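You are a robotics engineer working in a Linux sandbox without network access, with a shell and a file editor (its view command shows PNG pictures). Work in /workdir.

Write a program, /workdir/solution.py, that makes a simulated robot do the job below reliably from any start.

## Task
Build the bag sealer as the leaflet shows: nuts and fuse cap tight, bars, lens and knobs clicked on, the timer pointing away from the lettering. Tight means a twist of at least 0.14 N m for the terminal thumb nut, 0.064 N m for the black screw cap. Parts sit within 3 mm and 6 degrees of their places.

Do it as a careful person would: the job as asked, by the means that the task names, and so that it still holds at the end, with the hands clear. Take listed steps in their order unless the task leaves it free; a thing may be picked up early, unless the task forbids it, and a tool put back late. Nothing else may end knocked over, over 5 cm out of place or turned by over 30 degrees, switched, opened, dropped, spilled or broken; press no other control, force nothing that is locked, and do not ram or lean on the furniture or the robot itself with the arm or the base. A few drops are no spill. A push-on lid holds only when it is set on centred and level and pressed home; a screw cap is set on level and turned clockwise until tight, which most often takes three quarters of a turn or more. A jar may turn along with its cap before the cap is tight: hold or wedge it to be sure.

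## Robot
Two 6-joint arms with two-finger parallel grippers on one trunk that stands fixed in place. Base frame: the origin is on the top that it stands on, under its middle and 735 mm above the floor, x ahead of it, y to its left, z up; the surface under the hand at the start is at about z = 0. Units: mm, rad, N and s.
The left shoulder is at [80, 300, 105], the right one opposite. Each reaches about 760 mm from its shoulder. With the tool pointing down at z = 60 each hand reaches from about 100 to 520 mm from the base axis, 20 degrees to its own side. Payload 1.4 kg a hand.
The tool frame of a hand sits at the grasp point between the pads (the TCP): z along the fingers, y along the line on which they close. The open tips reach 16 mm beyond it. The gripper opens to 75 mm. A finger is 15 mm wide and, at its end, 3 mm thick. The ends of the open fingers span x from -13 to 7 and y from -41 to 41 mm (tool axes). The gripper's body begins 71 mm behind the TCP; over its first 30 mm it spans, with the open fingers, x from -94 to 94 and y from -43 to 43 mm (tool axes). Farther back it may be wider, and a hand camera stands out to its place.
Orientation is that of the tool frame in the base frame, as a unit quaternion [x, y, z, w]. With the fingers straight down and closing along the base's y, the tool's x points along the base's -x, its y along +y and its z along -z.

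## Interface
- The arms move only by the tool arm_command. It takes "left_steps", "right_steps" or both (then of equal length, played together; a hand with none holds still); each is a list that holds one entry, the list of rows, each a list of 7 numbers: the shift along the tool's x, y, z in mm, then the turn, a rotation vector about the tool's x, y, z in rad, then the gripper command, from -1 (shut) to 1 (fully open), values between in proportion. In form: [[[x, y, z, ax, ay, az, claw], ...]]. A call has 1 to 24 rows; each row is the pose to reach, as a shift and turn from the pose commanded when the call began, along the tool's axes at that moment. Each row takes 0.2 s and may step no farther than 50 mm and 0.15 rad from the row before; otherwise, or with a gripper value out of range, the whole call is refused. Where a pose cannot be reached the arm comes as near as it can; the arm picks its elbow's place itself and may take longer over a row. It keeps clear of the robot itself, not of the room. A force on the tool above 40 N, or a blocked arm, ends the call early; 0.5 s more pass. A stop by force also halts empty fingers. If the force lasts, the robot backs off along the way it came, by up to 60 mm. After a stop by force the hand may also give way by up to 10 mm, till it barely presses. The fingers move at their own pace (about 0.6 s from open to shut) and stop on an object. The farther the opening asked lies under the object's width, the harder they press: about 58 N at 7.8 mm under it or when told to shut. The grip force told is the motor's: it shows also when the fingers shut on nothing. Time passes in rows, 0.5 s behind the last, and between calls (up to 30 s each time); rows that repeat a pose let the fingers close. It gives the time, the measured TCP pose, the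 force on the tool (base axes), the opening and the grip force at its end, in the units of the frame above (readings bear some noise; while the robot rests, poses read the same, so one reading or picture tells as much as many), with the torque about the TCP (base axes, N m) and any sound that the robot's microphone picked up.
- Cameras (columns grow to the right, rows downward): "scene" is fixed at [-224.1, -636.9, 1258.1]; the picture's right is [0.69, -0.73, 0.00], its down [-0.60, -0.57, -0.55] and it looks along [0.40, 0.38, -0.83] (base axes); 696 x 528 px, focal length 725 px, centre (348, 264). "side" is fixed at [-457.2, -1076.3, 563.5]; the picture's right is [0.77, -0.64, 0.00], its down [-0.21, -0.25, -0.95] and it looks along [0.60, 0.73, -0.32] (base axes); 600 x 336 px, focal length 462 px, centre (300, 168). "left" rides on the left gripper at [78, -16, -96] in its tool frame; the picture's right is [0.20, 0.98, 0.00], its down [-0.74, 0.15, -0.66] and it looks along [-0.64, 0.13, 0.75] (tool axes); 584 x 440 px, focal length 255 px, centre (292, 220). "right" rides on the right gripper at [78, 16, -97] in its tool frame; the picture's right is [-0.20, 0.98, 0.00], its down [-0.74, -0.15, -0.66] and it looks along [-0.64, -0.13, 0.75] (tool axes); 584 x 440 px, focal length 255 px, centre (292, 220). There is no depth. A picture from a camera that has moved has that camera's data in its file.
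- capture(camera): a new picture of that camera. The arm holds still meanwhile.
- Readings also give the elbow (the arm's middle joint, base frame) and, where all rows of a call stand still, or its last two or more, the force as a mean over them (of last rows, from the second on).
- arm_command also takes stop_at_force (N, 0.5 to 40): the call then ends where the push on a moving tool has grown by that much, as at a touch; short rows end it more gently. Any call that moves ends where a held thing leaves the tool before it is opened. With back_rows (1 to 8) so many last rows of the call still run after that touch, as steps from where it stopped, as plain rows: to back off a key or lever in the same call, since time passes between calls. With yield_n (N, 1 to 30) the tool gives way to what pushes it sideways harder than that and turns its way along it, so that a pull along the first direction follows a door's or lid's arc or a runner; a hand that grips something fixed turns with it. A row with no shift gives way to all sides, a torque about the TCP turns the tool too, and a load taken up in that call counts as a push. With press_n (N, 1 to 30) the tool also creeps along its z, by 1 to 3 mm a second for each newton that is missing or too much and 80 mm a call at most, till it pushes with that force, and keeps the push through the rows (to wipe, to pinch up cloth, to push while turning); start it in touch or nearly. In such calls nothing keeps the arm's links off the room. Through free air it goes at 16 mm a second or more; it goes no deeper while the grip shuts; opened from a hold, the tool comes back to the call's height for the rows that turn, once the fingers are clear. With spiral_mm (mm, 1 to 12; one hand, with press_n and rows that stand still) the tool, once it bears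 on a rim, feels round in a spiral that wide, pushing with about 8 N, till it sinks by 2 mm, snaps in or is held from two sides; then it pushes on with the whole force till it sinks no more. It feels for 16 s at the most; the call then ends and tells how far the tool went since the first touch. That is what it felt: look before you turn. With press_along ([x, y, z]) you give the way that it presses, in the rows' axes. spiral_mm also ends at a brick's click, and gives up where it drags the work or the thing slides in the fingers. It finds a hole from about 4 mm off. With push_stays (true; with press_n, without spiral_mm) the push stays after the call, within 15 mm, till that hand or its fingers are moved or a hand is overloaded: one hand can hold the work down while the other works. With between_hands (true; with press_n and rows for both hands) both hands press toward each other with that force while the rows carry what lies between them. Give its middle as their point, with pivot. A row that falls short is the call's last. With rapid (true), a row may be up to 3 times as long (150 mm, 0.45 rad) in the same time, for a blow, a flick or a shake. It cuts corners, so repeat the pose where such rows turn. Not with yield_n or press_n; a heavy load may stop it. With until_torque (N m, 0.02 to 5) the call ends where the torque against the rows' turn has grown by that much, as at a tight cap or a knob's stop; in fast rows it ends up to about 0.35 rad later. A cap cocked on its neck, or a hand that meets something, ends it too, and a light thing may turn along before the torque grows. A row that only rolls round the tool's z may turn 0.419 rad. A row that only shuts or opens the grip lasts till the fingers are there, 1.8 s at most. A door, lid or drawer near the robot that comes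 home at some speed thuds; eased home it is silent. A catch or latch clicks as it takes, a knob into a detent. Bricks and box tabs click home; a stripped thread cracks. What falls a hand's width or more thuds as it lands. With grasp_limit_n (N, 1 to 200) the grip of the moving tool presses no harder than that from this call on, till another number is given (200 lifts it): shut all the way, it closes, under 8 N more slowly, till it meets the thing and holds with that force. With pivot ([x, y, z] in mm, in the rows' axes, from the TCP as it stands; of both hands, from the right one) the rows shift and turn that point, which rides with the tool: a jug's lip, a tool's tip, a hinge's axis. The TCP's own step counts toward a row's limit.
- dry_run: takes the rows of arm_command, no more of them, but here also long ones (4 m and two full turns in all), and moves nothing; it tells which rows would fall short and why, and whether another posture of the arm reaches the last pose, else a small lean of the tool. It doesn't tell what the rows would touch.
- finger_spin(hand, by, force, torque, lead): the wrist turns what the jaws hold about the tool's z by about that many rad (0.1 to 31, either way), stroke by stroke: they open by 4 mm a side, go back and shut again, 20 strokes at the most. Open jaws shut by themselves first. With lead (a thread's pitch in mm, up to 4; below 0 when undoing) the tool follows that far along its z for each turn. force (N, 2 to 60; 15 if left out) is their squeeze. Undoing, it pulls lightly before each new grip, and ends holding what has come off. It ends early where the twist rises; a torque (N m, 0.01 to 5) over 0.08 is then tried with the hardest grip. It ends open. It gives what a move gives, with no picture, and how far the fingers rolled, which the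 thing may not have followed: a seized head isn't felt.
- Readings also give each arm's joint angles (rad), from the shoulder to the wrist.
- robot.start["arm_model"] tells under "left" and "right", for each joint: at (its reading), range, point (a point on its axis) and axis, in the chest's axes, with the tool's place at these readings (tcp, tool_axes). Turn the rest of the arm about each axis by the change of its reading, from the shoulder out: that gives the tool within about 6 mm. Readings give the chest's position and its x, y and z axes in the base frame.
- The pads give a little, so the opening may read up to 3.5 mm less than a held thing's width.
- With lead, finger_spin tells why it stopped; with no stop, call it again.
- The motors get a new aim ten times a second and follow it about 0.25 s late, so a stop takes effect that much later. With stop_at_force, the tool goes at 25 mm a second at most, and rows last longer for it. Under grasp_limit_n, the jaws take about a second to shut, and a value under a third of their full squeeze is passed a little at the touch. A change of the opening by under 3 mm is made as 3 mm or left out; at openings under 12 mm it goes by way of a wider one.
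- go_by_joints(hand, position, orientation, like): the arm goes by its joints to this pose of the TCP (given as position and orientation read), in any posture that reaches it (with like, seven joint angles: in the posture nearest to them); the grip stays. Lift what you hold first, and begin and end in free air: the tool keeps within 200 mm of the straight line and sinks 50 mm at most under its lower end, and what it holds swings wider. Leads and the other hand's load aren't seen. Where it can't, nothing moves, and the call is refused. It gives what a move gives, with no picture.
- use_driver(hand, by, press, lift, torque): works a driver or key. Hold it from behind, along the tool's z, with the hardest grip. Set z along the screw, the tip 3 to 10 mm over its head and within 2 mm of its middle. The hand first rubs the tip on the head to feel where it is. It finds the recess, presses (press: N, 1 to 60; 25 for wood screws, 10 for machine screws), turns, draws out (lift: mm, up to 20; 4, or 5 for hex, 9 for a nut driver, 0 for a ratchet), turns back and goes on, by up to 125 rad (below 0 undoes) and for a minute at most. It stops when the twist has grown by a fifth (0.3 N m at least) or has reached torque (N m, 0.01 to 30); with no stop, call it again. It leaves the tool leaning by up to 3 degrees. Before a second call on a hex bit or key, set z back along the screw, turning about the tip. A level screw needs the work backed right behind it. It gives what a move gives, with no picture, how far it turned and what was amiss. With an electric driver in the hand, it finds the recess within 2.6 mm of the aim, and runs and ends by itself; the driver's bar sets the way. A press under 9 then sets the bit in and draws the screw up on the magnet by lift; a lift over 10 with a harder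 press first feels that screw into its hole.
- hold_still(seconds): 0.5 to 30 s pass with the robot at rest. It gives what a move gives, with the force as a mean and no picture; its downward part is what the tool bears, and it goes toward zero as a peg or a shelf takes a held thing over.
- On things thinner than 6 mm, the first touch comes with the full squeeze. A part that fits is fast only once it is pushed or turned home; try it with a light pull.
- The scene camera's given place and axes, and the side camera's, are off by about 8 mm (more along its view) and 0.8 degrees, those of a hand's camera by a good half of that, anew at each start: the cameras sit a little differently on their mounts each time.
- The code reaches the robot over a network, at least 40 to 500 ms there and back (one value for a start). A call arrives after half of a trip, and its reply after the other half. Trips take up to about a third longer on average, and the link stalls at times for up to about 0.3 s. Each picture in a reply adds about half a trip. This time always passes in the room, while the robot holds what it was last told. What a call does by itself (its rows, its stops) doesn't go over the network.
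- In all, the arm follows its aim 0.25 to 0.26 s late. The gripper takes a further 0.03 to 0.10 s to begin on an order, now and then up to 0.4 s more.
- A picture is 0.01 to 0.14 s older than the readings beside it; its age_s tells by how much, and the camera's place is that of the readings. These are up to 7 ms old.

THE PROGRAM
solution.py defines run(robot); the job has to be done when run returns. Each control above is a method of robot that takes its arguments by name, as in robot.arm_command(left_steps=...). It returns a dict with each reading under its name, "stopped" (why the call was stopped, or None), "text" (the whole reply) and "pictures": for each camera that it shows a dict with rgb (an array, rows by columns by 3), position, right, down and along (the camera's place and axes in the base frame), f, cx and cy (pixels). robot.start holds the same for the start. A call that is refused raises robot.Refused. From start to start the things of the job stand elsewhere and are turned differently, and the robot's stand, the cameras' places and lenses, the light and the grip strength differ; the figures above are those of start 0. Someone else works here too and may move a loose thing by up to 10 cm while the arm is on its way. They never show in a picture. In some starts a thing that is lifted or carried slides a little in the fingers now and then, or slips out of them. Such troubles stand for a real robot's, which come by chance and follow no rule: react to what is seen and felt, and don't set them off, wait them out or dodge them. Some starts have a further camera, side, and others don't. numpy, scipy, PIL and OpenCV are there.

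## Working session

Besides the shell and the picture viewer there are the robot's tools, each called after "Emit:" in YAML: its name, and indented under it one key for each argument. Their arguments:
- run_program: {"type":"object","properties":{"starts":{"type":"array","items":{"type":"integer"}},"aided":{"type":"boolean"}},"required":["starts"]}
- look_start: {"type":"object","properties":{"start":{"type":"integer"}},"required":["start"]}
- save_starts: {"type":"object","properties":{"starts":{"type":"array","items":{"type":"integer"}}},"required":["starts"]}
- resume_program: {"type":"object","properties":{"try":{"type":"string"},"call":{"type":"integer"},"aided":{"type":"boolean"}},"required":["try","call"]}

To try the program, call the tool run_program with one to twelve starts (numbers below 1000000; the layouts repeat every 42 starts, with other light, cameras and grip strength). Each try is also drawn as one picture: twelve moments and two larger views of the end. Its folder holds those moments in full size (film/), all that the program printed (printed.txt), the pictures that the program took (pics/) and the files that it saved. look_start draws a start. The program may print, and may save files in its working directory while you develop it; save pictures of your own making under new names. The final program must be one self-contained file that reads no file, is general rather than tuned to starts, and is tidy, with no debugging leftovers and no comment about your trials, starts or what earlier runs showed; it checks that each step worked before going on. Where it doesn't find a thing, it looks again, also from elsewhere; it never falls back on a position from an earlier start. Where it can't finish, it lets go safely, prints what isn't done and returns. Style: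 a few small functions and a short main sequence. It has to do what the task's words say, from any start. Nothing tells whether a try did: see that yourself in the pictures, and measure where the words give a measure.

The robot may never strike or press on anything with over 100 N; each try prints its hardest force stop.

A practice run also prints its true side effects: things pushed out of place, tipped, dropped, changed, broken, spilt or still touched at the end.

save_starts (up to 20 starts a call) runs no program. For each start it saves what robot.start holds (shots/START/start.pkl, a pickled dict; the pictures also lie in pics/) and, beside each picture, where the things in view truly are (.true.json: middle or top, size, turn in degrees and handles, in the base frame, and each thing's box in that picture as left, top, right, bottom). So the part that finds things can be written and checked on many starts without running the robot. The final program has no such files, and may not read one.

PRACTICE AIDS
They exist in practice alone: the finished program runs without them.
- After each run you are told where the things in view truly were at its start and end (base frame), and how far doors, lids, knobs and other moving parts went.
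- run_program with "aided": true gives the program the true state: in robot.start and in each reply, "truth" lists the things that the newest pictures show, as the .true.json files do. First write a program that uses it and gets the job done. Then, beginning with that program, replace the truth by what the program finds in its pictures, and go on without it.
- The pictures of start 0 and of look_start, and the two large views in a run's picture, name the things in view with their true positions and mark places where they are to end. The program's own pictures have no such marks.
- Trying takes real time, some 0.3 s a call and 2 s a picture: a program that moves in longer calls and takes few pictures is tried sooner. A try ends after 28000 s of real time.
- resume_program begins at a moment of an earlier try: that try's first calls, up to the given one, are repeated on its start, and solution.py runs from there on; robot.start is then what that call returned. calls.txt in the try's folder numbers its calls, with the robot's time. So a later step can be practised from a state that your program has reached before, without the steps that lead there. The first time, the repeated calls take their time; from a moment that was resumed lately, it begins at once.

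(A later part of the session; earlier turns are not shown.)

```bash
cd /workdir && cat src/j_move.py src/k_main.py src/x_log.py src/x_truth.py
```

```text
# ---------------------------------------------------------------- taking a part and laying it down

def clamped(part, grip, hold):
    """How a part that lies between the open fingers will sit once they have shut on it."""
    rolls = part.round and abs(grip.tool[2, 1]) < 0.5
    axis, contact = hold[:3, :3] @ (Z if rolls else grip.tool[:3, 1]), place(hold, grip.contact)
    return pose(contact * [1, 0, 1], np.cross(axis, unit(axis * [1, 0, 1]) if rolls else Y)) @ pose(-contact) @ hold


def reach_for(cell, arm, part, grip):
    """Comes down round a part step by step, looking at it after each. False if it proves to lie the other way round."""
    known, views, lean = part.T, [], 0.5 if part.steady else 4
    arm.open(cell.ground(part).opening(known @ grip.tool, grip.width))
    top = cell.approach(arm, known @ grip.tool, 40)
    cov = doubt((3, 3, 2), (lean, lean, 4 if part.round else 1.5), inv(known) @ pose(place(known, part.middle)))
    if part.round:
        cov[5] = cov[:, 5] = 0
    for height in [*range(top, 30, -25), 14, 0]:
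        goal = arm.raised(part.T @ grip.tool, height)
        arm.creep(goal)
        if height < 30:
            arm.settle(arm.forward(goal), place(inv(grip.tool), part.ends(0) / 3 + grip.contact), 1.2)
        views.append(arm.look())
        found = fit(part.shape, known, cov, views, cell.scenery(part), (0.3, 0.1), 300)
        part.T = pointed(part, moved(known, found.steps[-1]), views[-1:], 30)
        log('    see h%d'%height,np.array(found.supports)*100, twist(inv(known)@part.T)*DEG, 'miss', twist(inv(arm.tool)@part.T@grip.tool)*DEG)
        snap(views[-1],[(part.shape,part.T)],'p_'+part.name)
        if found.support < 0.6 * part.sure:
            raise Trouble(f"the {part.name} is not where it was")
        if height == 14 and turn_round(part, views):
            arm.creep(arm.raised(arm.tool, 30))
            return False
    return True


def pick(cell, arm, part, grip):
    """Grips the part that lies between the fingers, lifts it and looks how it sits."""
    arm.hold = arm.taken = clamped(part, grip, inv(arm.tool) @ part.T)
    arm.grip, arm.source = grip, part.T
    if norm(place(arm.hold, grip.contact) - place(inv(grip.tool), grip.contact)) > 6:
        raise Trouble(f"the fingers did not get round the {part.name}")
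    arm.shut(part.squeeze)
    log('  gap', arm.gap, 'width', grip.width, arm.reply[arm.side+'_grasp_force'])
    if not arm.holds:
        arm.open(grip.width + 10)
        raise Trouble(f"the fingers did not shut on the {part.name} alone")
    arm.load, part.T = part, None
    arm.creep(arm.raised(arm.tool, 25))
    cell.measure(arm, arm.look())


def release(cell, arm):
    part, tool = arm.load, arm.tool
    part.T, part.steady, arm.load = arm.held, False, None
    arm.open(min(cell.ground(part).opening(tool, arm.grip.width), arm.grip.width + 12))
    arm.creep(arm.raised(tool @ at(0, 0, -8), 20))


def set_down(cell, arm, T):
    """Lays the held part down in about this pose, which may be a little aslant, and lets it go."""
    part, tool = arm.load, T @ arm.grip.tool
    floor = place(laid_flat(cell, part, T), part.points)[:, 2].min()
    top = cell.approach(arm, tool, 25)
    cell.measure(arm, arm.look())
    tool = at(0, 0, floor - place(tool @ arm.hold, part.points)[:, 2].min()) @ tool
    for height in (*range(top, 10, -20), 3, -2):
        arm.creep(arm.raised(tool, height), 3)
    release(cell, arm)
    part.T = laid_flat(cell, part, part.T)


# ---------------------------------------------------------------- putting a part in its place

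PECKS = [(0, 0), (0, 0), (0.7, 0), (-0.7, 0), (0, 0.7), (0, -0.7)]


def heights(arm, seat):
    """How far the ends of the held part still are from a seat, along the way in."""
    return place(inv(seat) @ arm.held, arm.load.ends(0))[:, 2]


def way_in(arm, entry):
    """The turn, for each mm, of the one joint that moves the part's tip most nearly along its way in; and a frame with z along that move."""
    _, axes, points = arm.chain.links(arm.joints(entry @ inv(arm.hold)))
    moves = np.cross(axes, place(entry, arm.load.tip * Z) - points) @ entry[:3, :3]
    k = 1 if entry[2, 2] > 0.9 else abs(unit(moves)[:5, 2]).argmax()
    return np.eye(6)[k] / moves[k, 2], entry @ pose(turn=np.cross(Z, unit(moves[k] / moves[k, 2])))


def before(arm, entry, distance):
    """The joint angles that hold the part this far before its entry: the last 8 mm on the arc of one joint, the rest above."""
    q = arm.joints(entry @ inv(arm.hold)) + min(distance, 8) * way_in(arm, entry)[0]
    return arm.raised(arm.forward(q), max(distance - 8, 0))


def take_bearings(cell, arm):
    """Looks where the hand is, how the part sits in it, and how the thing stands that is to take the part."""
    view, base = cell.locate(arm), arm.load.base
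    cell.measure(arm, view)
    if base is not cell.body:
        others = cell.scenery(base) + [(arm.load.shape, arm.held)]
        base.T = fit(base.shape, base.T, doubt((0.5, 0.5, 0.3), (0.7, 1, 0.4)), [view], others, count=800).T
        log('    base',twist(inv(base.goal)@base.T)*DEG)


def line_up(cell, arm, offset):
    """Brings the part to 5 mm before its entry, till the picture shows it there."""
    part = arm.load
    for _ in range(5):
        take_bearings(cell, arm)
        entry = part.goal @ at(*offset, part.depth)
        goal, points, frame = arm.forward(before(arm, entry, 5)), place(arm.hold, part.ends(part.tip)), way_in(arm, entry)[1]
        miss = (place(goal, points) - place(arm.tool, points)) @ frame[:3, :3]
        log('  miss', miss.ravel(), 'tilt %.1f'%angle(goal[:3,2],arm.tool[:3,2]), 't', arm.reply['t'])
        if norm(miss[:, :2], axis=1).max() < 0.55 and abs(miss[:, 2]).max() < 2.8:
            return
        arm.settle(goal, points, 0.4, frame)


def enter(arm, seat):
    """Moves the part 3 mm past its entry by one joint alone, so that friction keeps the other joints where they are."""
    rate, length = -way_in(arm, seat @ at(0, 0, arm.load.depth))[0], heights(arm, seat).mean() - arm.load.depth + 3
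    aim, q = arm.chain.solve(np.array([arm.aim, arm.read]))[0]
    steps = np.outer(np.minimum(np.arange(2, max(length, 0) + 4, 2), length), rate)
    arm.play(np.where(rate != 0, q + arm.lead(q, np.sign(rate)) + steps, aim))


def wiggle(arm, way):
    """Pushes lightly and rocks the wrist round, to free a part that has caught."""
    push, around = arm.strain(4 * way), np.arange(16) * np.pi / 4
    rocking = np.outer(np.cos(around), [0, 0, 0, 1, 0, 0]) + np.outer(np.sin(around), [0, 0, 0, 0, 1, 1])
    arm.bear(np.vstack([push + rocking * (arm.lead(arm.q, np.ones(6)) + 0.008), push, push]))


def slide_in(arm, seat):
    """Feeds the part toward its seat, to its stop or till it will go no farther."""
    part, wiggles = arm.load, 2
    while (left := heights(arm, seat).mean() - part.stop) > 0.8:
        step = min(left + 2, 6)
        arm.creep(arm.joints(seat @ at(0, 0, part.stop + left - step) @ inv(arm.hold)), 2.5)
        state(arm,seat,'  slid')
        if left - (heights(arm, seat).mean() - part.stop) < 0.3 * step:
            if left < 2.5 or not wiggles:
                return
            wiggles -= 1
            wiggle(arm, -seat[:3, 2])
            state(arm,seat,'  wiggled')


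def insert(cell, arm):
    """Brings the held part before its seat, slides it in and pushes it home; where it catches, draws back and aims anew."""
    part, entry = arm.load, arm.load.goal @ at(0, 0, arm.load.depth)
    top = cell.approach(arm, arm.forward(before(arm, entry, 8)), 20)
    take_bearings(cell, arm)
    for distance in (*range(top + 8, 15, -20), 6):
        arm.creep(before(arm, entry, distance))
    for offset in PECKS:
        line_up(cell, arm, offset)
        seat, arm.sounds = part.goal @ at(*offset), ""
        state(arm,seat,'  lined')
        enter(arm, seat)
        state(arm,seat,'  entered')
        slide_in(arm, seat)
        take_bearings(cell, arm)
        state(arm,part.goal,'  looked')
        truth_log(cell,arm,part)
        if arm.clicked or heights(arm, part.goal).max() < part.stop + 2.6:
            push_home(arm)
            if arm.clicked or not part.clicks:
                return
        draw_out(arm)
    raise Trouble(f"the {part.name} does not go in")


def draw_out(arm):
    """Takes the held part back along its way in, to before its entry."""
    part = arm.load
    for height in np.r_[heights(arm, part.goal).mean() + 12:part.depth:12, part.depth + 7]:
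        arm.creep(arm.joints(part.goal @ at(0, 0, height) @ inv(arm.hold)))


def push_home(arm):
    """Pushes the part harder and harder, till it clicks or with the most that it needs."""
    way, pushed = -arm.held[:3, 2], False
    with contextlib.suppress(Trouble):
        for force in itertools.takewhile(lambda _: not arm.clicked, range(10, arm.load.push + 1, 4)):
            strain, pushed = arm.strain(force * way), True
            arm.bear(np.array([(arm.lag + strain) / 2, strain, strain, strain]))
            state(arm,arm.load.goal,'  push %d'%force)
    for share in (0.5, 0, 0) * pushed:
        arm.bear(np.array([share * arm.lag] * 2))
    state(arm,arm.load.goal,'  relaxed')


def inspect(cell, arm, part, height):
    """Looks where a part lies that has been let go and should be this high over its seat."""
    view, frame = cell.locate(arm), pose(part.middle)
    exact, loose = (fit(part.shape, T, doubt(mm, degrees, frame), [view], cell.scenery(part), count=500)
                    for T, mm, degrees in ((part.goal @ at(0, 0, height), (0.7, 0.7, 0.4), 1), (part.T, (2.5, 2.5, 2), 3)))
    part.T = loose.T if loose.support > exact.support + 0.06 else exact.T
    log('  inspect %.2f %.2f'%(exact.support,loose.support),twist(inv(part.goal)@exact.T)*DEG,twist(inv(part.goal)@loose.T)*DEG)
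    snap(view,[(part.shape,part.T)],'r_'+part.name)
    truth_log(cell,arm,part)
    if max(exact.support, loose.support) < 0.6 * part.sure:
        raise Trouble(f"the {part.name} is not where it was let go")


def in_place(part, height):
    """Whether a part is seen to lie at its seat, or no more than this high over it."""
    ends = part.ends(part.middle[2])
    for T in inv(part.goal) @ part.T @ part.symmetries:
        miss = place(T, ends) - ends
        if T[2, 2] > 0.99 and norm(miss[:, :2], axis=1).max() < 2.4 and miss[:, 2].mean() < height + 2.4:
            return True
    return False


# ---------------------------------------------------------------- screwing

IDLE_TWIST = 0.11  # N m that the joints' friction may add to the reading


def tighten(cell, part):
    """Turns a nut or cap clockwise, stroke by stroke, till the twist has twice been more than it needs; the grip slips then."""
    arm, grip, tools = best_stroke(cell, part)
    log('stroke',arm.side,len(tools)*7.5,'lean %.0f'%angle(tools[0,:3,2],-Z))
    arm.open(grip.width + 12)
    top = cell.approach(arm, tools[0], 25)
    cell.locate(arm)
    for height in (*range(top, 10, -20), 0):
        arm.creep(arm.raised(tools[0], height))
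    cell.locate(arm)
    path, tight, arm.grip = arm.solve(tools)[0], 0, grip
    for _ in range(11 * 48 // len(tools)):
        arm.settle(tools[0], place(inv(grip.tool), [grip.contact]), 1.5)
        arm.shut(part.squeeze)
        if not arm.holds:
            raise Trouble(f"the fingers did not shut on the {part.name} alone")
        arm.trace(path + arm.strain(-2 * Z))
        tight += arm.reply[arm.side + "_wrist_torque"][2] > part.twist + IDLE_TWIST
        r=arm.reply; log('  stroke',part.squeeze,'gap',arm.gap,r[arm.side+'_grasp_force'],'torque',r[arm.side+'_wrist_torque'],'F',r[arm.side+'_wrist_force'],'lag',arm.lag*1000,'t',r['t'])
        arm.open(grip.width + 12)
        if tight == 2:
            break
        arm.trace(path[::-1])
    arm.creep(arm.raised(arm.tool, 25))
    inspect(cell, arm, part, 0)
    if tight < 2 or not in_place(part, 0):
        raise Trouble(f"the {part.name} does not come tight")


# ---------------------------------------------------------------- the job

def look_round(cell):
    """Finds the furniture and all parts that are not yet mounted."""
    cell.survey()
    find_furniture(cell)
    for part in cell.parts:
        if part.done:
            part.T = part.goal
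        elif part.name == "fuse" and part.T is None:
            part.T = cell.trays[1].T @ SOCKET @ at(0, 0, 6)
    seek(cell, [part for part in cell.parts if not part.done], cell.views)
    cell.known = True
    dev_report(cell)


def let_go(cell):
    """Puts back what a hand still holds, and lifts both hands."""
    for arm in cell.arms:
        with contextlib.suppress(Trouble):
            if arm.load and arm.holds:
                if norm((arm.held - arm.load.goal)[:3, 3]) < arm.load.depth + 4:
                    draw_out(arm)
                set_down(cell, arm, arm.source)
        with contextlib.suppress(Trouble):
            if arm.claw < -0.99:
                arm.load = None
                arm.open(arm.gap + 12)
            arm.creep(arm.raised(arm.tool, 30))


def move(cell, part):
    """One move of a part: into its place, or to where it can be gripped better."""
    arm, grip, part.T, goal, final = plan(cell, part)
    part.shun(grip)
    if not reach_for(cell, arm, part, grip):
        return
    pick(cell, arm, part, grip)
    if not final:
        set_down(cell, arm, goal)
        truth_log(cell,arm,part)
        return
    part.seat = inv(part.base.T) @ goal
    insert(cell, arm)
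    part.done = part.clicks
    release(cell, arm)
    truth_log(cell,arm,part)
    if not part.clicks:
        inspect(cell, arm, part, part.loose)


def advance(cell, part):
    """Takes a part one step nearer to being mounted."""
    if part.T is None:
        raise Trouble(f"the {part.name} is not to be seen")
    if part.clicks or not in_place(part, part.loose):
        return move(cell, part)
    if part.twist:
        tighten(cell, part)
    part.done = True


def mount(cell, part):
    """Gets one part into its place and fast; after any trouble, looks round anew and goes on from what is there."""
    for _ in range(12):
        try:
            if not cell.known or part.T is None:
                look_round(cell)
            advance(cell, part)
        except Trouble as trouble:
            log('TROUBLE',trouble)
            let_go(cell)
            cell.known = False
        if part.done:
            part.T = part.goal
            return
    raise Trouble(f"the {part.name} could not be mounted")


def run(robot):
    watch(robot)
    cell = Cell(robot)
    try:
        for part in cell.parts:
            log('==',part.name,'t',max(a.reply['t'] for a in cell.arms),'cpu %.0f'%time.process_time())
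            mount(cell, part)
    except (Trouble, robot.Refused) as trouble:
        print(f"Stopped, as {trouble}. Not done:", ", ".join(part.name for part in cell.parts if not part.done))
        let_go(cell)
    for arm in cell.arms:
        with contextlib.suppress(Trouble):
            cell.travel(arm, posture(arm, *PARKED))
    log('end t',max(a.reply['t'] for a in cell.arms),'cpu',time.process_time())
import pickle,time,re,traceback
LOG=open('log.txt','w')
np.set_printoptions(suppress=True,linewidth=200,precision=1)
def log(*a): print(*a,file=LOG,flush=True)
DEG=np.r_[1,1,1,57.3,57.3,57.3]
SNAPS=[0]
def snap(view,items,name):
    SNAPS[0]+=1
    pickle.dump(dict(rgb=cv2.imencode('.jpg',np.clip(view.rgb,0,255).astype(np.uint8)[...,::-1],[1,95])[1],T=view.T,items=[([k for k,s in SHAPES.items() if s is sh] or ['body'])[0:1]+[T] for sh,T in items],gap=view.arm.gap,mount=view.arm.mount),open('s%03d_%s.pkl'%(SNAPS[0],name),'wb'))
def sound(arm):
    return ' | '.join(l for l in arm.reply['text'].split('\n') if l and not re.match(r'(t:|stops so far|left_|right_|chest|(left|right) joints allow)',l))
def heard(arm):
    if sound(arm) and arm.reply['t']>0: log('      >>',sound(arm)[:200],[k for k in arm.reply if not re.match(r'(t$|left|right|chest|stopped|text|pictures|truth)',k)])
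def state(arm,seat,tag):
    D=inv(seat)@arm.held
    log(tag,D[:3,3],'tilt %.1f'%angle(D[:3,2],Z),'' if len(arm.load.symmetries)>2 else 'yaw %.1f'%np.degrees(np.arctan2(D[1,0],D[0,0])),'F',np.array(arm.reply[arm.side+'_wrist_force'])@seat[:3,:3],'gap',arm.gap)
def truth_log(cell,arm,part): pass
CREEP=open('creep.txt','w')
def crept(arm,start,change):
    print(arm.side,arm.load.name if arm.load else '-',*('%.4f'%v for v in np.r_[start,change,arm.chain.solve(arm.read)[0][0]-start-change,arm.lead(start+change,np.ones(6))]),file=CREEP,flush=True)
NAMES={'insulator':'white insulator bar','strip':'heating strip','nut':'terminal thumb nut','cover':'brown non-stick cover','bar':'clamp bar','spring':'return spring','fuse':'fuse','timer':'white timer knob','lens':'orange lamp lens','cap':'black screw cap','lever':'sealer arm','pin':'red hinge pin','knob':'black push knob'}
def guess(part,t,sign=1):
    C=at(*t['centre'])@turn(Z,t['yaw'])
    R=turn(X,90) if part.name=='pin' else turn(X,sign*t['tilt'])
    return C@R@pose(-part.middle)
TRUTH={}
def watch(robot):
    cap=robot.capture
    def take(T):
        for t in T: TRUTH[(t['name'],round(t['centre'][0]/8),round(t['centre'][1]/8))]=t
    robot.truth=[]; take(robot.start.get('truth',[]))
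    def capture(**k):
        r=cap(**k); take(r.get('truth',[])); robot.truth=r.get('truth',[]); return r
    robot.capture=capture
def from_truth(cell):
    get=lambda n:[t for t in TRUTH.values() if t['name']==n]; flat=lambda t:at(*t['centre'][:2])@turn(Z,t['yaw'])
    find_furniture(cell); seen={}; SH=cell.body.T@inv(flat(get('sealer body')[0])); SH=at(*(cell.body.T-flat(get('sealer body')[0]))[:3,3])
    for p in cell.parts:
        k=seen[p.name]=seen.get(p.name,-1)+1; t=get(NAMES[p.name])[k]; best=None
        G=[guess(p,t)]
        if t['tilt']>2 or p.name=='pin':
            C=at(*t['centre']); G=[C@turn(Z,y)@turn(X,90 if p.name=='pin' else t['tilt'])@pose(-p.middle) for y in (np.arange(0,360,30) if p.round else t['yaw']+np.array([0,180]))]
        for T in G:
            T=SH@T
            V=sorted([v for v in cell.views if v.pixels(T[:3,3])[1] and v.cast(cell.scenery(),place(T,p.middle[None]))[0][0]>-1],key=lambda v:norm(v.T[:3,3]-T[:3,3]))[:5]
            F=fit(p.shape,T,doubt(3,12 if len(G)>2 else 1,pose(p.middle)),V,cell.scenery(),slack=(.5,.15),count=200)
            if best is None or F.support>best.support: best=F
        p.T=best.T; p.steady=t['tilt']<2; p.T=laid_flat(cell,p,p.T) if p.steady and p.name!='fuse' else p.T
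        if p.name=='lever': cell.rest.T=p.T
        if p.name=='cap': settle_down(cell,p,facing(cell.views,p.T@pose(p.middle),cell.scenery(p),6))
        log(p.name,'%.2f'%best.support,place(p.T,p.middle),t['centre'],'tilt %.0f'%angle(p.T[:3,2],Z),t['tilt'])
def true_of(robot,part,B):
    L=[t for t in robot.truth if t['name']==NAMES[part.name]]; b=[t for t in robot.truth if t['name']=='sealer body']
    B0=B
    if b: B=at(*b[0]['centre'][:2])@turn(Z,b[0]['yaw'])
    want=place(B@inv(B0)@part.goal,part.middle)
    if not L: return None
    t=min(L,key=lambda t:norm(t['centre']-want)); return (t['centre']-want)@B[:3,:3],t['tilt'],(t['yaw']-np.degrees(np.arctan2(B[1,0],B[0,0]))+180)%360-180
def truth_log(cell,arm,part):
    arm.robot.capture(camera=arm.side); LAST[0]=r=true_of(arm.robot,part,cell.body.T); log('  TRUE',part.name,r)
LAST=[None]
def dev_report(cell):
    T=list(TRUTH.values()); TRUTH.clear()
    pickle.dump(dict(views=[(cv2.imencode('.jpg',np.clip(v.rgb*.8,0,255).astype(np.uint8)[...,::-1],[1,96,cv2.IMWRITE_JPEG_SAMPLING_FACTOR,cv2.IMWRITE_JPEG_SAMPLING_FACTOR_444])[1],v.T,v.arm.mount,v.arm.side) for v in cell.views],
        body=cell.body.T,trays=[t.T for t in cell.trays],leaflet=cell.obstacles[-1].T,rest=cell.rest.T,parts=[(p.done,p.T) for p in cell.parts],truth=T,
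        arms=[(a.flaws,a.mount) for a in cell.arms]),open('survey%d.pkl'%cell.surveys,'wb'))
    for p in cell.parts:
        L=[t for t in T if t['name']==NAMES[p.name]]
        if p.done or not L: continue
        if p.T is None: log('RES',p.name,'NOT FOUND',[t['centre'] for t in L]); continue
        m=place(p.T,p.middle); t=min(L,key=lambda t:norm(t['centre']-m)); log('RES',p.name,m,m-t['centre'],'tilt %.0f/%d'%(angle(p.T[:3,2],Z),t['tilt']),p.steady)
```

```bash
cd /workdir && grep -h -B3 -A3 "left the tool" runs/025_start{0,9}/log.txt | cut -c1-260 | head -50; cat lg.sh
```

```text
    settled 1 0.8 [1.5] extra 
  stroke 35 gap 22.0 34.7 torque [0.05, 0.06, 0.08] F [-2.0, -6.4, 0.3] lag [  7.8  23.2 -17.8   9.8  20.3  28.9] t 2053.3
    settled 1 1.1 [-0.6] extra 
      >> stopped in row 21 (right hand): the held thing left the tool; the commanded pose is now the measured one []
TROUBLE the right arm was stopped: stopped in row 21 (right hand): the held thing left the tool; the commanded pose is now the measured one
body 0.52 [282. -54.] -84
calibrated 0.43403624564776394
tray 0.97 [380. 310.] -87
--
    locate 0.66 [ 1.5 -2.8  1.1  0.5  0.2 -0.2]
    locate 0.69 [-0.3 -1.3 -1.5 -0.7  0.4 -0.3]
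    settled 1 1.2 [-0.2] extra 
      >> stopped in row 21 (right hand): the held thing left the tool; the commanded pose is now the measured one []
TROUBLE the right arm was stopped: stopped in row 21 (right hand): the held thing left the tool; the commanded pose is now the measured one
body 0.52 [286. -54.] -84
calibrated 0.41853290311775765
tray 0.97 [380. 312.] -87
--
    settled 0 1.4 [-2.] extra 
  stroke 35 gap 22.0 33.5 torque [0.26, 0.11, 0.56] F [-2.6, -6.9, 1.2] lag [ 2.4 22.  -0.7 -6.  43.8 88.3] t 2305.2
    settled 1 0.8 [0.4] extra 
      >> stopped in row 20 (right hand): the held thing left the tool; the commanded pose is now the measured one []
TROUBLE the right arm was stopped: stopped in row 20 (right hand): the held thing left the tool; the commanded pose is now the measured one
body 0.54 [284. -52.] -84
calibrated 0.44057547523554264
tray 0.97 [378. 312.] -87
--
    settled 0 1.5 [-2.1] extra 
  stroke 35 gap 18.7 31.7 torque [0.07, 0.11, 0.12] F [0.3, -6.1, 0.5] lag [ 11.5  24.2  -7.7  13.7 -42.7  26.1] t 2439.0
    settled 1 1.0 [0.8] extra 
      >> stopped in row 17 (right hand): the held thing left the tool; the commanded pose is now the measured one []
TROUBLE the right arm was stopped: stopped in row 17 (right hand): the held thing left the tool; the commanded pose is now the measured one
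body 0.55 [286. -52.] -84
calibrated 0.44383067940618093
tray 0.96 [378. 312.] -87
--
    locate 0.68 [ 2.2 -2.5  0.   0.1  0.2 -0.3]
    locate 0.71 [ 0.5 -0.8 -0.9 -0.4  0.1 -0.1]
    settled 1 0.5 [1.1] extra 
      >> stopped in row 20 (right hand): the held thing left the tool; the commanded pose is now the measured one []
TROUBLE the right arm was stopped: stopped in row 20 (right hand): the held thing left the tool; the commanded pose is now the measured one
body 0.51 [286. -54.] -84
calibrated 0.42362653157800273
tray 0.97 [380. 310.] -87
--
    locate 0.71 [ 0.6 -1.1  0.4 -0.2  0.3 -0. ]
    locate 0.68 [ 1.1 -0.5 -1.8 -0.   0.3 -0.1]
    settled 0 0.3 [-1.1] extra 
      >> stopped in row 20 (right hand): the held thing left the tool; the commanded pose is now the measured one []
TROUBLE the right arm was stopped: stopped in row 20 (right hand): the held thing left the tool; the commanded pose is now the measured one
#!/bin/bash
# lg.sh run start from-pattern nlines [exclude]
grep -v ">> stops so far: [0-9]* \[" /workdir/runs/$1_start$2/log.txt | sed -n "/$3/,\$p" | grep -vE "${5:-XXXX}" | sed -E 's/array|np.float64//g; s/ +/ /g; s/\[ /[/g; s/-0\. /0 /g; s/\. / /g' | head -${4:-40} | cut -c1-170
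```

```bash
cd /workdir && for s in 8; do awk '/^== lever/,/^== pin/' runs/025_start$s/log.txt | grep -v "^ *still\|^ *down\|^RES\|see h\|bore\|way \|calibrated\|^tray\|^leaflet\|^body" | cut -c1-200 | head -120; done
```

```text
== lever t 1795.1 cpu 170
plan lever left take 0.3 on 1.4 direct 1.7 spots 0 contact [60.   0.   3.5] tilt 0.0 inset 7
    settled 0 0.8 [-1.7 -1.7] extra 
    settled 1 0.9 [-0.2 -0.6] extra 
  gap 25.7 width 25.4 52.7
    measure 0.77 [ 0.1 -0.   0.4  0.6  0.4 -0. ]
    locate 0.67 [ 0.3 -0.3 -0.5 -0.4  0.2  0.1]
    measure 0.73 [-0.1  0.   0.5 -0.7 -0.2  0.1]
    locate 0.70 [-0.2  0.8  1.5  0.2 -0.3 -0.2]
    measure 0.61 [ 0.1 -0.   0.1  0.3  0.2  0. ]
  miss [4.3 2.3 0.  3.9 3.  1.9] tilt 1.8 t 1819.4
    settled 4 0.3 [-0.   0.4] extra 
    locate 0.62 [-0.  -1.  -0.7  0.   0.3  0.5]
    measure 0.70 [ 0.1 -0.   0.1  0.2  0.2  0. ]
  miss [ 0.5 -0.4 -1.5  0.3  0.6 -0.3] tilt 0.5 t 1826.5
    settled 9 0.6 [-0.3  0.7] extra [[0, 0, 0, 0, 1, 0], [0, 0, 0, 0, 0, -1], [-3, -4, -8, 4, -13, -7], [3, 0, -4, -8, -17, -8]]
    locate 0.62 [ 0.3  0.7 -1.2 -0.2  0.  -0.2]
    measure 0.70 [ 0.  -0.   0.2  0.3  0.2  0. ]
  miss [-0.2 -0.5 -1.7 -0.4 -0.2 -0.2] tilt 0.9 t 1843.2
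  lined [ 0.9 -0.2 31. ] tilt 2.0 yaw -0.4 F [-2.1  0.4 -1.4] gap 25.7
  entered [-0.3  0.7 22.7] tilt 2.4 yaw 0.1 F [-0.2 -0.5 -0.3] gap 25.7
  slid [-1.9 -0.2 16.1] tilt 1.4 yaw -0.2 F [ 1.5  0.3 -1. ] gap 25.7
  slid [-3.1 -0.6  8.7] tilt 1.3 yaw -0.0 F [ 1.7  1.  -0.5] gap 25.7
  slid [-3.  -0.1  7.6] tilt 0.6 yaw -0.2 F [1.  0.1 4.3] gap 25.7
  wiggled [-2.7 -0.6  7.5] tilt 0.6 yaw -0.1 F [1.3 1.  3.5] gap 25.7
  slid [-2.7  0.3  5.8] tilt 0.8 yaw 0.4 F [1.2 0.7 3.7] gap 25.7
  wiggled [-2.8  0.8  5.9] tilt 0.9 yaw 0.2 F [ 2.1 -0.7  3.6] gap 25.7
  slid [-2.2  0.4  4.3] tilt 0.4 yaw 0.1 F [ 2.1 -0.1  4.6] gap 25.7
    locate 0.62 [-0.1 -0.5  2.3  0.6 -0.3 -0. ]
    measure 0.66 [-0.1  0.  -0.3  0.1  1.7  0.1]
  looked [-2.1 -0.1  4. ] tilt 1.6 yaw 0.1 F [ 2.1 -0.1  4.6] gap 25.7
  TRUE lever (array([-2.5,  0.7, -0.8]), 7, np.float64(0.0))
    locate 0.62 [-0.9  0.3  0.1 -0.  -0.  -0.1]
    measure 0.65 [-0.2 -0.  -0.3 -0.   1.6  0.2]
    SLID 0.65 [ 0.2 -0.  -0.5 -0.5  2.2 -0. ]
    SLID 0.65 [ 0.2 -0.  -0.5 -0.6  2.3 -0. ]
  miss [ 4.7 -0.2 -2.7  3.6 -0.8  3.8] tilt 3.3 t 1866.3
    settled 4 0.2 [-0.2 -0.1] extra 
    locate 0.64 [ 0.5 -1.1 -0.2 -0.7 -0.1  0. ]
    measure 0.71 [ 0.1 -0.   0.2  0.5  0.2 -0.2]
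  miss [ 0.6  0.9 -0.2  0.5  1.1 -0. ] tilt 0.5 t 1873.3
    settled 8 0.3 [0.5 0.5] extra [[0, 0, 0, 0, 2, -3], [0, 0, 0, 0, 0, 0], [-3, -8, -8, 2, -8, -7], [3, 0, -4, -11, -13, -13]]
    locate 0.63 [ 0.3  1.  -1.6  0.2  0.5  0.2]
    measure 0.73 [ 0.2 -0.   0.2  0.5  0.4 -0.2]
  miss [ 1.  -0.9 -2.4  0.7 -0.9 -0.9] tilt 1.0 t 1886.8
    settled 9 0.2 [1.1 0.9] extra [[5, 0, 3, 0, 4, 0], [2, 0, 0, 0, 1, 2], [-7, -5, -4, 4, -7, -10], [3, 0, -8, -10, -14, -14]]
    locate 0.65 [ 0.2 -1.3  0.2 -0.6 -0.2  0. ]
    measure 0.67 [ 0.1 -0.   0.   0.3  0.3 -0.1]
  miss [0.1 0.8 1.8 0.3 0.9 0.9] tilt 1.0 t 1902.0
    settled 9 1.3 [-0.4 -0.1] extra [[0, 0, 12, 0, 2, -1], [2, -3, 0, -1, 0, 0], [-7, -9, -4, 7, -2, -14], [6, 0, -8, -14, -11, -12]]
    locate 0.58 [-0.4 -0.5  1.8  0.1 -0.4 -0.1]
    measure 0.68 [-0.  -0.  -0.2 -0.4 -0.   0. ]
  miss [-1.6  0.4  2.4 -1.3  0.9  1.1] tilt 0.8 t 1918.8
    settled 9 0.4 [0.7 0.8] extra [[-5, 1, 12, 2, 3, -3], [0, -3, 0, -4, 0, 0], [-7, -7, -4, 4, -7, -13], [1, 0, -8, -18, -16, -13]]
  lined [-0.2  0.  29.4] tilt 2.1 yaw -0.2 F [-0.3 -0.6 -0.6] gap 25.7
  entered [-1.2 -0.6 23.2] tilt 1.2 yaw 0.2 F [ 0.9 -0.7  0.5] gap 25.7
  slid [-4.1 -2.1 14.7] tilt 1.2 yaw 0.1 F [ 0.2 -0.7 -0.3] gap 25.7
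  slid [-3.3 -1.7  8.1] tilt 0.9 yaw 0.6 F [0.2 0.5 0.8] gap 25.7
  slid [-3.3 -1.6  5.2] tilt 0.8 yaw 0.4 F [2.7 0.5 3.2] gap 25.7
  slid [-2.9 -1.8  3.1] tilt 0.5 yaw 0.3 F [1.  0.5 5.8] gap 25.7
  slid [-2.5 -1.4  3. ] tilt 0.5 yaw 0.0 F [0.8 1.7 7.5] gap 25.7
  wiggled [-2.5 -0.8  3. ] tilt 0.5 yaw -0.2 F [0.  0.6 4.9] gap 25.7
  slid [-1.6 -1.8  3. ] tilt 0.4 yaw 0.3 F [0.7 0.3 5.8] gap 25.7
  wiggled [-1.5 -0.9  2.9] tilt 0.4 yaw -0.1 F [-0.4  0.4  5.2] gap 25.7
  slid [-1.  -1.9  2.8] tilt 0.2 yaw 0.5 F [0.3 0.1 5.8] gap 25.7
    locate 0.60 [ 0.7  2.   0.2  0.8  0.3 -0.1]
    measure 0.70 [-0.1  0.  -0.3  0.2  1.5 -0. ]
  looked [-1.7 -0.1  4.5] tilt 2.6 yaw 0.5 F [0.3 0.1 5.8] gap 25.7
  TRUE lever (array([-2.2,  1.6, -0.8]), 7, np.float64(1.0))
    locate 0.66 [-0.8 -0.5 -0.5 -0.  -0.   0.2]
    measure 0.61 [-0.1 -0.  -0.2  0.2  1.6 -0. ]
  miss [ 4.3  1.5 -1.4  3.3  1.   4.4] tilt 3.2 t 1962.0
    settled 6 0.1 [0.6 0.8] extra 
    locate 0.63 [-0.1 -1.1 -0.  -0.6  0.   0. ]
    measure 0.72 [-0.  -0.  -0.1  0.5  1.7 -0.1]
  miss [ 0.   1.   0.3 -0.1  0.8  0.8] tilt 0.3 t 1972.3
    settled 2 0.4 [0. 1.] extra 
    locate 0.61 [ 0.5  1.2 -1.9  0.2  0.3 -0.1]
    measure 0.74 [ 0.  -0.  -0.1  0.4  1.8 -0.1]
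  miss [ 1.4 -1.2 -2.3  1.1 -1.1 -0.6] tilt 0.9 t 1976.0
    settled 7 0.2 [1.6 1.8] extra 
    locate 0.64 [ 0.1 -0.2 -0.4 -0.2  0.2  0.1]
    measure 0.73 [ 0.1 -0.  -0.1  0.5  2.1 -0.2]
  miss [ 0.7  0.2  0.5  0.5 -0.1  1.5] tilt 0.6 t 1987.8
    settled 5 0.3 [1.3 2. ] extra 
    locate 0.62 [-0.6 -0.8  0.2 -0.3 -0.1  0.2]
    measure 0.67 [-0.  -0.  -0.2  0.4  1.8 -0. ]
  miss [-0.9  0.3  1.8 -0.9  1.   1.8] tilt 0.4 t 1996.4
    settled 9 1.0 [1.7 1.8] extra [[-4, 1, 6, 0, 2, -3], [1, 0, 0, 0, -3, 0], [-4, -7, -4, 9, -8, -19], [1, -4, -8, -10, -16, -17]]
  lined [-0.  -0.7 28.1] tilt 2.0 yaw -0.2 F [ 0.1  1.1 -0.7] gap 25.7
  entered [-0.9 -0.1 22.4] tilt 1.1 yaw 0.3 F [0.1 0.1 0.2] gap 25.7
  slid [-3.  -1.2 15.2] tilt 1.3 yaw -0.5 F [ 0.5  1.5 -1.2] gap 25.7
  slid [-4.6 -0.4  7.7] tilt 1.1 yaw 0.2 F [ 0.6  2.  -0.8] gap 25.7
  slid [-3.6 -0.6  5.9] tilt 0.9 yaw 0.4 F [2.  0.2 4.2] gap 25.6
  slid [-2.9 -1.3  5.9] tilt 1.0 yaw 0.2 F [0.6 0.1 6.6] gap 25.6
  wiggled [-2.8 -1.2  5.9] tilt 1.0 yaw 0.2 F [-0.5  0.4  5.2] gap 25.6
  slid [-2.4 -1.2  5.3] tilt 0.8 yaw -0.1 F [0.8 0.4 4.9] gap 25.6
  wiggled [-2.9  0.2  5.3] tilt 0.7 yaw -0.3 F [-0.7 -1.4  2.3] gap 25.6
  slid [-1.7 -1.3  5. ] tilt 0.6 yaw 0.2 F [0.8 0.8 6.3] gap 25.6
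    locate 0.62 [ 1.   1.   2.1  0.4 -0.4 -0.5]
    measure 0.71 [-0.2  0.1 -0.3  0.8  3.   0.3]
  looked [-1.7 -0.6  3.8] tilt 1.6 yaw 0.3 F [0.8 0.8 6.3] gap 25.6
  TRUE lever (array([-2.2,  1.6, -0.8]), 7, np.float64(1.0))
    locate 0.63 [-1.2 -1.6 -0.4 -0.5 -0.1  0.4]
    measure 0.74 [ 0.1 -0.  -0.4  0.6  3.7  0. ]
  miss [ 3.   1.1 -3.7  1.8  0.9  2.9] tilt 3.5 t 2037.4
    settled 7 0.2 [-0.5 -0.1] extra 
    locate 0.62 [ 0.7  1.5 -1.8  0.3  0.5 -0.1]
    measure 0.71 [ 0.3 -0.  -0.4  0.5  4.  -0. ]
  miss [ 1.7 -1.2 -3.3  1.3 -1.4 -1.5] tilt 0.9 t 2049.3
    settled 4 0.3 [-0.2 -0.6] extra 
    locate 0.64 [-0.1 -0.9  0.4 -0.2 -0.1  0.2]
    measure 0.68 [ 0.3 -0.  -0.4  0.7  4.1 -0.1]
  miss [-0.1  1.   0.1 -0.   1.1 -0.2] tilt 0.6 t 2056.2
    settled 2 0.4 [-0.6  0.1] extra 
    locate 0.61 [ 0.6  1.6 -0.8  0.2  0.1 -0.1]
    measure 0.71 [ 0.4 -0.1 -0.3  0.8  4.2 -0.1]
  miss [ 1.2 -1.  -1.4  1.  -1.3 -0.5] tilt 0.5 t 2060.0
    settled 4 0.2 [-0.1  0.3] extra 
    locate 0.64 [-0.3 -0.9 -0.   0.  -0.1  0. ]
```

```bash
cd /workdir && for s in 3 6 7 8 10; do echo "--- $s"; awk '/^== lever/,/^== knob/' runs/025_start$s/log.txt | grep "TRUE\|looked\|inspect\|TROUBLE\|^plan\|^==\|lined" | sed -E 's/array|np.float64//g; s/ +/ /g' | cut -c1-130 | tail -22; done
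```

```text
--- 3
 looked [-2.8 2.6 12.2] tilt 0.6 yaw -0.2 F [-2.5 2.9 5.8] gap 25.5
 TRUE lever (([-7.1, 5.6, 13.2]), 5, (0.0))
 lined [-0.8 -0.5 29.6] tilt 1.6 yaw -0.4 F [-0.8 -0.1 -1.9] gap 25.5
 looked [-4.7 1.8 12.9] tilt 1.0 yaw -0.4 F [-1.9 2.1 5. ] gap 25.5
 TRUE lever (([-9.1, 4.5, 13.2]), 5, (-1.0))
TROUBLE the lever does not go in
plan lever left take 3.1 on 4.2 direct 7.3 spots 28 contact [60. 0. 3.5] tilt 0.0 inset 11
 lined [-0.9 -0.9 29.2] tilt 0.6 yaw -0.1 F [ 0.3 -1.6 -1.1] gap 25.5
 looked [-0.5 -1.3 -0.6] tilt 0.8 yaw 0.4 F [ 0.1 -1. 0.2] gap 25.5
 TRUE lever (([0.3, 0.2, 1.2]), 10, (0.0))
 TRUE lever (([0.3, 0.2, 1.2]), 10, (0.0))
 inspect 0.46 0.44 [ 0.3 -1.1 0.1 -0.3 0.1 0.7] [-1.5 -1.3 -1.6 -0.3 2.5 0. ]
 TRUE lever (([0.3, 0.2, 1.2]), 10, (0.0))
== pin t 4480.5 cpu 356
plan pin right take 0.5 on 7.6 direct 8.1 spots 147 contact [ 0 0 11] tilt -90.0 inset 11
 lined [ 1. -1.1 49. ] tilt 0.6 F [-0.2 1.3 0.1] gap 16.5
 looked [0.1 0. 0.5] tilt 0.5 F [0.1 1.5 0.4] gap 16.5
 TRUE pin (([ 0.2, 0.2, -1. ]), 30, (0.0))
 TRUE pin (([0.2, 0.2, 0. ]), 20, (0.0))
 inspect 0.69 0.70 [ 1.2 0.3 0.6 -0.8 1.6 -0. ] [ 1.6 0.3 0.7 -0.8 1.8 0.2]
 TRUE pin (([0.2, 0.2, 0. ]), 20, (0.0))
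== knob t 4611.4 cpu 378
--- 6
== lever t 2555.6 cpu 220
plan lever left take 0.8 on 1.6 direct 2.5 spots 0 contact [60. 0. 3.5] tilt -15.0 inset 11
 lined [ 1.3 -0.5 30.2] tilt 1.3 yaw -0.2 F [ 0.1 -0.9 -0.7] gap 25.5
 looked [ 0.1 -0.1 2.8] tilt 1.6 yaw 0.4 F [0.1 1.4 7.4] gap 25.5
 TRUE lever (([-0.6, 1.5, 0.2]), 8, (1.0))
 lined [ 0.3 -0.5 29.8] tilt 1.9 yaw -0.2 F [-0. 1.9 -0.7] gap 25.5
 looked [ 0.9 -0. 1.2] tilt 0.3 yaw 0.5 F [-0.5 -0.2 5.8] gap 25.5
 TRUE lever (([0.4, 1.5, 0.2]), 9, (1.0))
 TRUE lever (([0.4, 1.5, 1.2]), 10, (1.0))
 inspect 0.64 0.64 [0.7 0.1 1.1 1.4 0.2 0.4] [0.7 0.2 1.3 1.7 0.1 0.4]
 TRUE lever (([0.4, 1.5, 1.2]), 10, (1.0))
== pin t 2734.2 cpu 227
plan pin right take 2.0 on 4.4 direct 6.4 spots 0 contact [ 0 0 11] tilt -75.0 inset 13
 lined [ 0.6 -1.9 51.5] tilt 0.6 F [0.4 1.2 1. ] gap 16.7
 looked [ 0.4 0.6 -0.2] tilt 1.4 F [-0.2 4. 1.7] gap 16.7
 TRUE pin (([ 0.1, -0.8, -1. ]), 8, (1.0))
 TRUE pin (([ 0.1, -0.8, -0. ]), 11, (0.0))
 inspect 0.71 0.72 [ 0.5 0.3 0.1 -0.6 0.2 0.1] [ 0.6 0.4 0.2 -0.8 -0.9 0.7]
 TRUE pin (([ 0.1, -0.8, -0. ]), 11, (0.0))
== knob t 2841.7 cpu 230
--- 7
 TRUE lever (([-2.4, 1. , -0.8]), 7, (0.0))
 lined [ 2.3 0.1 26.6] tilt 0.5 yaw -0.1 F [-0.2 0.1 -1.8] gap 25.4
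 looked [-1.8 0.5 4.5] tilt 2.7 yaw -0.2 F [0.3 0.2 1.6] gap 25.4
 TRUE lever (([-2.4, 1. , -0.8]), 7, (0.0))
 lined [-3.3 -2.1 25.7] tilt 1.5 yaw 0.2 F [-0.1 -0.7 -0.8] gap 25.4
 looked [-4.7 -1.9 24.6] tilt 8.9 yaw 0.5 F [ 0.8 0.7 -0.7] gap 25.4
 TRUE lever (([-5.4, 0.1, 4.2]), 1, (0.0))
 lined [-15. 1.7 21.1] tilt 7.5 yaw -0.5 F [-0.1 0.5 -1.4] gap 25.4
 looked [-15.9 2.6 21.2] tilt 7.4 yaw -0.4 F [ 0.2 -0. -0.3] gap 25.4
 TRUE lever (([-16.3, 2.5, 2.2]), 2, (-1.0))
TROUBLE the left arm was stopped: out of reach
plan lever left take inf on inf direct inf spots 28 contact [60. 0. 3.5] tilt -180.0 inset 7
TROUBLE no hand can get the lever to its place
TROUBLE the lever is not to be seen
TROUBLE the lever is not to be seen
TROUBLE the lever is not to be seen
TROUBLE the lever is not to be seen
TROUBLE the lever is not to be seen
TROUBLE the lever is not to be seen
TROUBLE the lever is not to be seen
TROUBLE the lever is not to be seen
TROUBLE the lever is not to be seen
--- 8
 lined [ 0.4 -0.4 29.8] tilt 1.8 yaw -0.5 F [-0.3 1.8 -0.7] gap 25.6
 looked [-0.9 1.4 1.3] tilt 1.2 yaw -1.5 F [-0.5 0.7 5.9] gap 25.6
 TRUE lever (([-2.5, 0.7, -0.8]), 7, (0.0))
 TRUE lever (([-2.8, -0.3, -0.8]), 7, (0.0))
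 inspect 0.68 0.68 [-2.4 -0.2 4.5 -0.2 2.2 0.1] [-3.4 -1.3 8.2 0.3 3. 0.3]
 TRUE lever (([-2.8, -0.3, -0.8]), 7, (0.0))
plan lever right take 1.2 on 1.1 direct 2.3 spots 0 contact [60. 0. 3.5] tilt -37.5 inset 7
 lined [ 3.5 -0.7 24.1] tilt 0.4 yaw -0.1 F [-4.6 2.9 2.4] gap 25.6
 looked [ 0.4 -0.5 0.3] tilt 0.7 yaw 0.5 F [ 1.8 -1.5 -2.4] gap 25.6
 TRUE lever (([0.7, 0.8, 0.2]), 9, (1.0))
 TRUE lever (([0.7, 0.8, 1.2]), 10, (1.0))
 inspect 0.50 0.50 [ 0. -0.3 -0.1 0.1 -0.1 0.2] [-0.7 -0.4 -0. 1. -0.1 0.2]
 TRUE lever (([0.7, 0.8, 1.2]), 10, (1.0))
== pin t 2221.0 cpu 184
plan pin right take 2.4 on 4.9 direct 7.3 spots 158 contact [ 0 0 11] tilt -75.0 inset 11
 lined [ 1.1 -1.2 47.9] tilt 0.1 F [0.5 1.7 0.5] gap 16.6
 looked [-0.3 0.3 1.5] tilt 0.7 F [1.2 1.6 0.7] gap 16.6
 TRUE pin (([ 0.4, -2. , 1. ]), 17, (-1.0))
 TRUE pin (([0. , 0.2, 0. ]), 19, (1.0))
 inspect 0.71 0.72 [ 0.2 0.5 0.2 -1.1 0.2 -0.1] [ 0.6 0.5 0.3 -1.1 1.1 -0.9]
 TRUE pin (([0. , 0.2, 0. ]), 19, (1.0))
== knob t 2341.5 cpu 202
--- 10
 looked [-6.3 0. 6.9] tilt 3.6 yaw 1.4 F [1. 1. 4.7] gap 25.7
 TRUE lever (([-6.2, 4.3, -1.8]), 6, (1.0))
 lined [-1.8 -1.7 28.4] tilt 0.5 yaw -0.0 F [-0.2 1.9 -1.1] gap 25.7
 looked [-5.3 -0.3 6.7] tilt 3.5 yaw 0.9 F [-2.3 -0.7 4.8] gap 25.7
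 TRUE lever (([-5.4, 3.1, -1.8]), 6, (1.0))
TROUBLE the lever does not go in
plan lever right take 1.4 on 1.3 direct 2.7 spots 0 contact [60. 0. 3.5] tilt -30.0 inset 11
 lined [ 0.6 -0.3 28.7] tilt 0.6 yaw -0.2 F [ 0.5 -1.6 -1.7] gap 25.7
 looked [ 1.1 -0.4 0.3] tilt 0.1 yaw -0.3 F [ 1.8 -0.2 2.3] gap 25.7
 TRUE lever (([ 0.1, -0.1, 1.2]), 10, (0.0))
 TRUE lever (([ 0.1, -0.1, 1.2]), 10, (-1.0))
 inspect 0.61 0.60 [ 0. -0.2 -0.1 -0. -0. -0.1] [ 0.8 -0.4 0.2 -0.3 -0.2 -0.2]
 TRUE lever (([ 0.1, -0.1, 1.2]), 10, (-1.0))
== pin t 4109.4 cpu 350
plan pin right take 2.3 on 2.8 direct 5.1 spots 0 contact [ 0 0 11] tilt -75.0 inset 11
 lined [-0.3 -2. 50.3] tilt 1.1 F [1.1 2. 0.2] gap 16.7
 looked [0.4 0.3 0.3] tilt 0.4 F [2. 3.7 1.5] gap 16.7
 TRUE pin (([ 0.2, 0.9, -0. ]), 1, (0.0))
 TRUE pin (([ 0. , -0.1, -0. ]), 11, (-1.0))
 inspect 0.71 0.73 [ 0.4 0.3 0.3 -0.2 0.1 0.1] [ 1. 0.3 0.5 -0.2 0.4 0.4]
 TRUE pin (([ 0. , -0.1, -0. ]), 11, (-1.0))
== knob t 4174.6 cpu 352
```

```bash
cd /workdir && ./lg.sh 025 3 "^== lever" 75 "still|down|RES|see h|bore|way |calibrated|^tray|^leaflet|^body|settled"
```

```text
== lever t 2075.2 cpu 247
plan lever left take 1.2 on 1.0 direct 2.2 spots 0 contact [60 0 3.5] tilt 0.0 inset 7
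 gap 25.5 width 25.4 57.5
 measure 0.64 [-1.3 -0.7 3.3 0 -1.8 1 ]
 locate 0.73 [1.4 1.9 0.9 0.1 0.1 0.4]
 measure 0.58 [-1.2 -0.7 3.5 0 -1.8 1.1]
 locate 0.74 [0.1 -0.4 -0.4 0.2 0 0.2]
 measure 0.55 [-1.1 -0.7 3.5 0.2 -1.8 1 ]
 miss [5.3 1.5 0.7 4.8 0.5 3.8] tilt 1.5 t 2101.3
 locate 0.72 [-0.6 -0.1 -0.1 0.3 -0.1 -0.1]
 measure 0.56 [-1.3 -0.7 3.4 0 -1.8 1 ]
 miss [2 0.8 0.5 1.8 -0.2 1.4] tilt 0.5 t 2117.8
 locate 0.68 [0.9 1 0.3 0.1 0 0 ]
 measure 0.56 [-1.2 -0.7 3.5 0.2 -1.8 1 ]
 miss [0.8 0.9 0.7 0.7 0.7 1.1] tilt 0.3 t 2134.2
 locate 0.73 [-0.4 0.1 -0.5 0.5 0 0 ]
 measure 0.57 [-1.2 -0.7 3.5 0.2 -1.8 0.9]
 miss [1.7 -0.2 0.8 1.5 -0.1 1.6] tilt 0.8 t 2150.6
 locate 0.73 [-0.3 0.2 0.4 0.1 -0.1 0.1]
 measure 0.57 [-1.1 -0.7 3.6 0.3 -1.9 1 ]
 miss [0.6 0.2 1.2 0.6 0 1.2] tilt 0.8 t 2166.8
 lined [0.2 -0.3 28.2] tilt 1.8 yaw -0.2 F [0.6 -3.7 -3.3] gap 25.5
 entered [-0.9 0.1 24.5] tilt 0.9 yaw -0.0 F [0.9 -5.2 0.2] gap 25.5
 slid [-0.4 0.7 23.4] tilt 0.7 yaw 0.4 F [1.4 -0.7 2.3] gap 25.5
 wiggled [-6.2 0.3 22.3] tilt 2.0 yaw 0.3 F [-0.2 0.6 3.3] gap 25.5
 slid [-5.8 0.2 20.9] tilt 1.7 yaw 0.4 F [0.4 1.6 3.4] gap 25.5
 wiggled [-13.2 2 17.5] tilt 3.7 yaw -0.0 F [-0.9 -0.1 0.7] gap 25.5
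 slid [-12.7 1.4 17.5] tilt 3.8 yaw 0.7 F [-1.8 -1.3 2.1] gap 25.5
 locate 0.73 [-0.2 -0.6 0 -0.2 0 -0.1]
 measure 0.32 [-0.6 -0.3 0.7 0.7 -3.4 1.5]
 SLID 0.36 [-3.6 -0.5 6.3 0.6 -7.6 0.5]
 looked [-15.1 1 20.8] tilt 9.4 yaw 1.3 F [-1.8 -1.3 2.1] gap 25.5
 TRUE lever (([-15.3, 8.1, 7.2]), 4, (2.0))
 locate 0.69 [0.8 1.2 -0.4 0.5 0 0.3]
 measure 0.53 [0 0 0.1 0.1 -0.3 0.2]
 miss [5 -0.5 0.5 4.4 0.6 4.4] tilt 2.2 t 2199.3
 locate 0.71 [0.2 0.3 0.4 0.2 0.1 0.1]
 measure 0.53 [-0.1 0 0.1 -0.1 0.4 0 ]
 miss [0.9 0.7 2.9 1 0.8 2 ] tilt 0.6 t 2215.8
 locate 0.68 [-0.4 0.7 0.1 -0.1 0.1 0 ]
 measure 0.52 [0.1 0 0.1 -0.1 -0.2 0.1]
 miss [1.1 0 -1.3 0.9 0.7 0.3] tilt 0.8 t 2232.1
 locate 0.69 [0 0 -0.4 -0.1 0 0.1]
 measure 0.51 [-0.1 0 0.1 0.3 -0.2 0.2]
 miss [2.4 0.1 -0.9 2 0.1 1.1] tilt 1.0 t 2248.4
 locate 0.68 [-0.1 0.2 0.1 0.2 0 0 ]
 measure 0.53 [0 0 0.1 -0.2 0.3 0 ]
 miss [1.2 0.2 0.3 1.1 0.3 0.9] tilt 0.3 t 2264.6
 lined [-0.7 -0.5 29.4] tilt 1.0 yaw -0.3 F [-0.2 -1 -0.8] gap 25.5
 entered [-2.8 -0.1 24.9] tilt 0.6 yaw 0.0 F [0.9 -4.4 1.8] gap 25.5
 slid [-1.6 -0.1 25.1] tilt 0.6 yaw 0.5 F [0.8 -0.9 4.2] gap 25.5
 wiggled [-8.1 -0.4 24.1] tilt 2.5 yaw 0.4 F [0 -2.5 2.2] gap 25.5
 slid [-6.7 -0.2 22.2] tilt 2.2 yaw 0.4 F [-0.5 1.2 3.4] gap 25.5
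 slid [-6.8 -0.2 21.9] tilt 2.1 yaw 0.3 F [-1 1.7 4.3] gap 25.5
 wiggled [-14.9 1.4 18.8] tilt 4.7 yaw -0.3 F [-0.7 -1 -0.7] gap 25.5
 slid [-14.8 0.8 17.9] tilt 4.6 yaw 0.7 F [-1.5 0.6 3.6] gap 25.5
 locate 0.71 [-0.5 -0.8 0 -0.3 -0.1 -0.1]
 measure 0.52 [-0.3 -0.1 0.1 0.3 -2.7 0.1]
 looked [-15.5 1.6 21 ] tilt 7.7 yaw 0.7 F [-1.5 0.6 3.6] gap 25.5
 TRUE lever (([-16.3, 8 , 11.2]), 6, (1.0))
 locate 0.66 [0.5 0.2 -0.1 0.5 0 0.2]
 measure 0.51 [-0.5 -0.1 0 0.3 -2.5 0.1]
 miss [5.3 0 2.5 4.9 0.8 5.2] tilt 2.0 t 2300.4
 locate 0.67 [0 0.6 0.4 -0.1 0.1 0.1]
 measure 0.49 [-0.5 -0.1 -0.1 0.2 -1.8 -0.1]
 miss [-0.5 0.6 2 -0.1 0.6 0 ] tilt 1.0 t 2316.8
 locate 0.68 [0.2 0.4 -0.3 0.2 0.1 0 ]
 measure 0.52 [-0.5 -0.1 -0.1 0.3 -2.4 0.1]
 miss [1.8 -0.2 -1.3 1.4 0 1.5] tilt 1.4 t 2333.1
 locate 0.68 [-0.5 0.7 -0.2 0.3 0 -0.1]
 measure 0.52 [-0.6 -0.1 -0.1 0.1 -2.1 -0.1]
 miss [1.5 0.2 -0.2 1.3 0.2 1.5] tilt 0.9 t 2349.3
 locate 0.67 [0.5 0.3 -0.1 0.3 0 0.4]
 measure 0.53 [-0.5 -0.1 0 0.3 -2.3 0 ]
 miss [1.5 0 -0.2 1.2 0.2 1.7] tilt 1.3 t 2365.6
```

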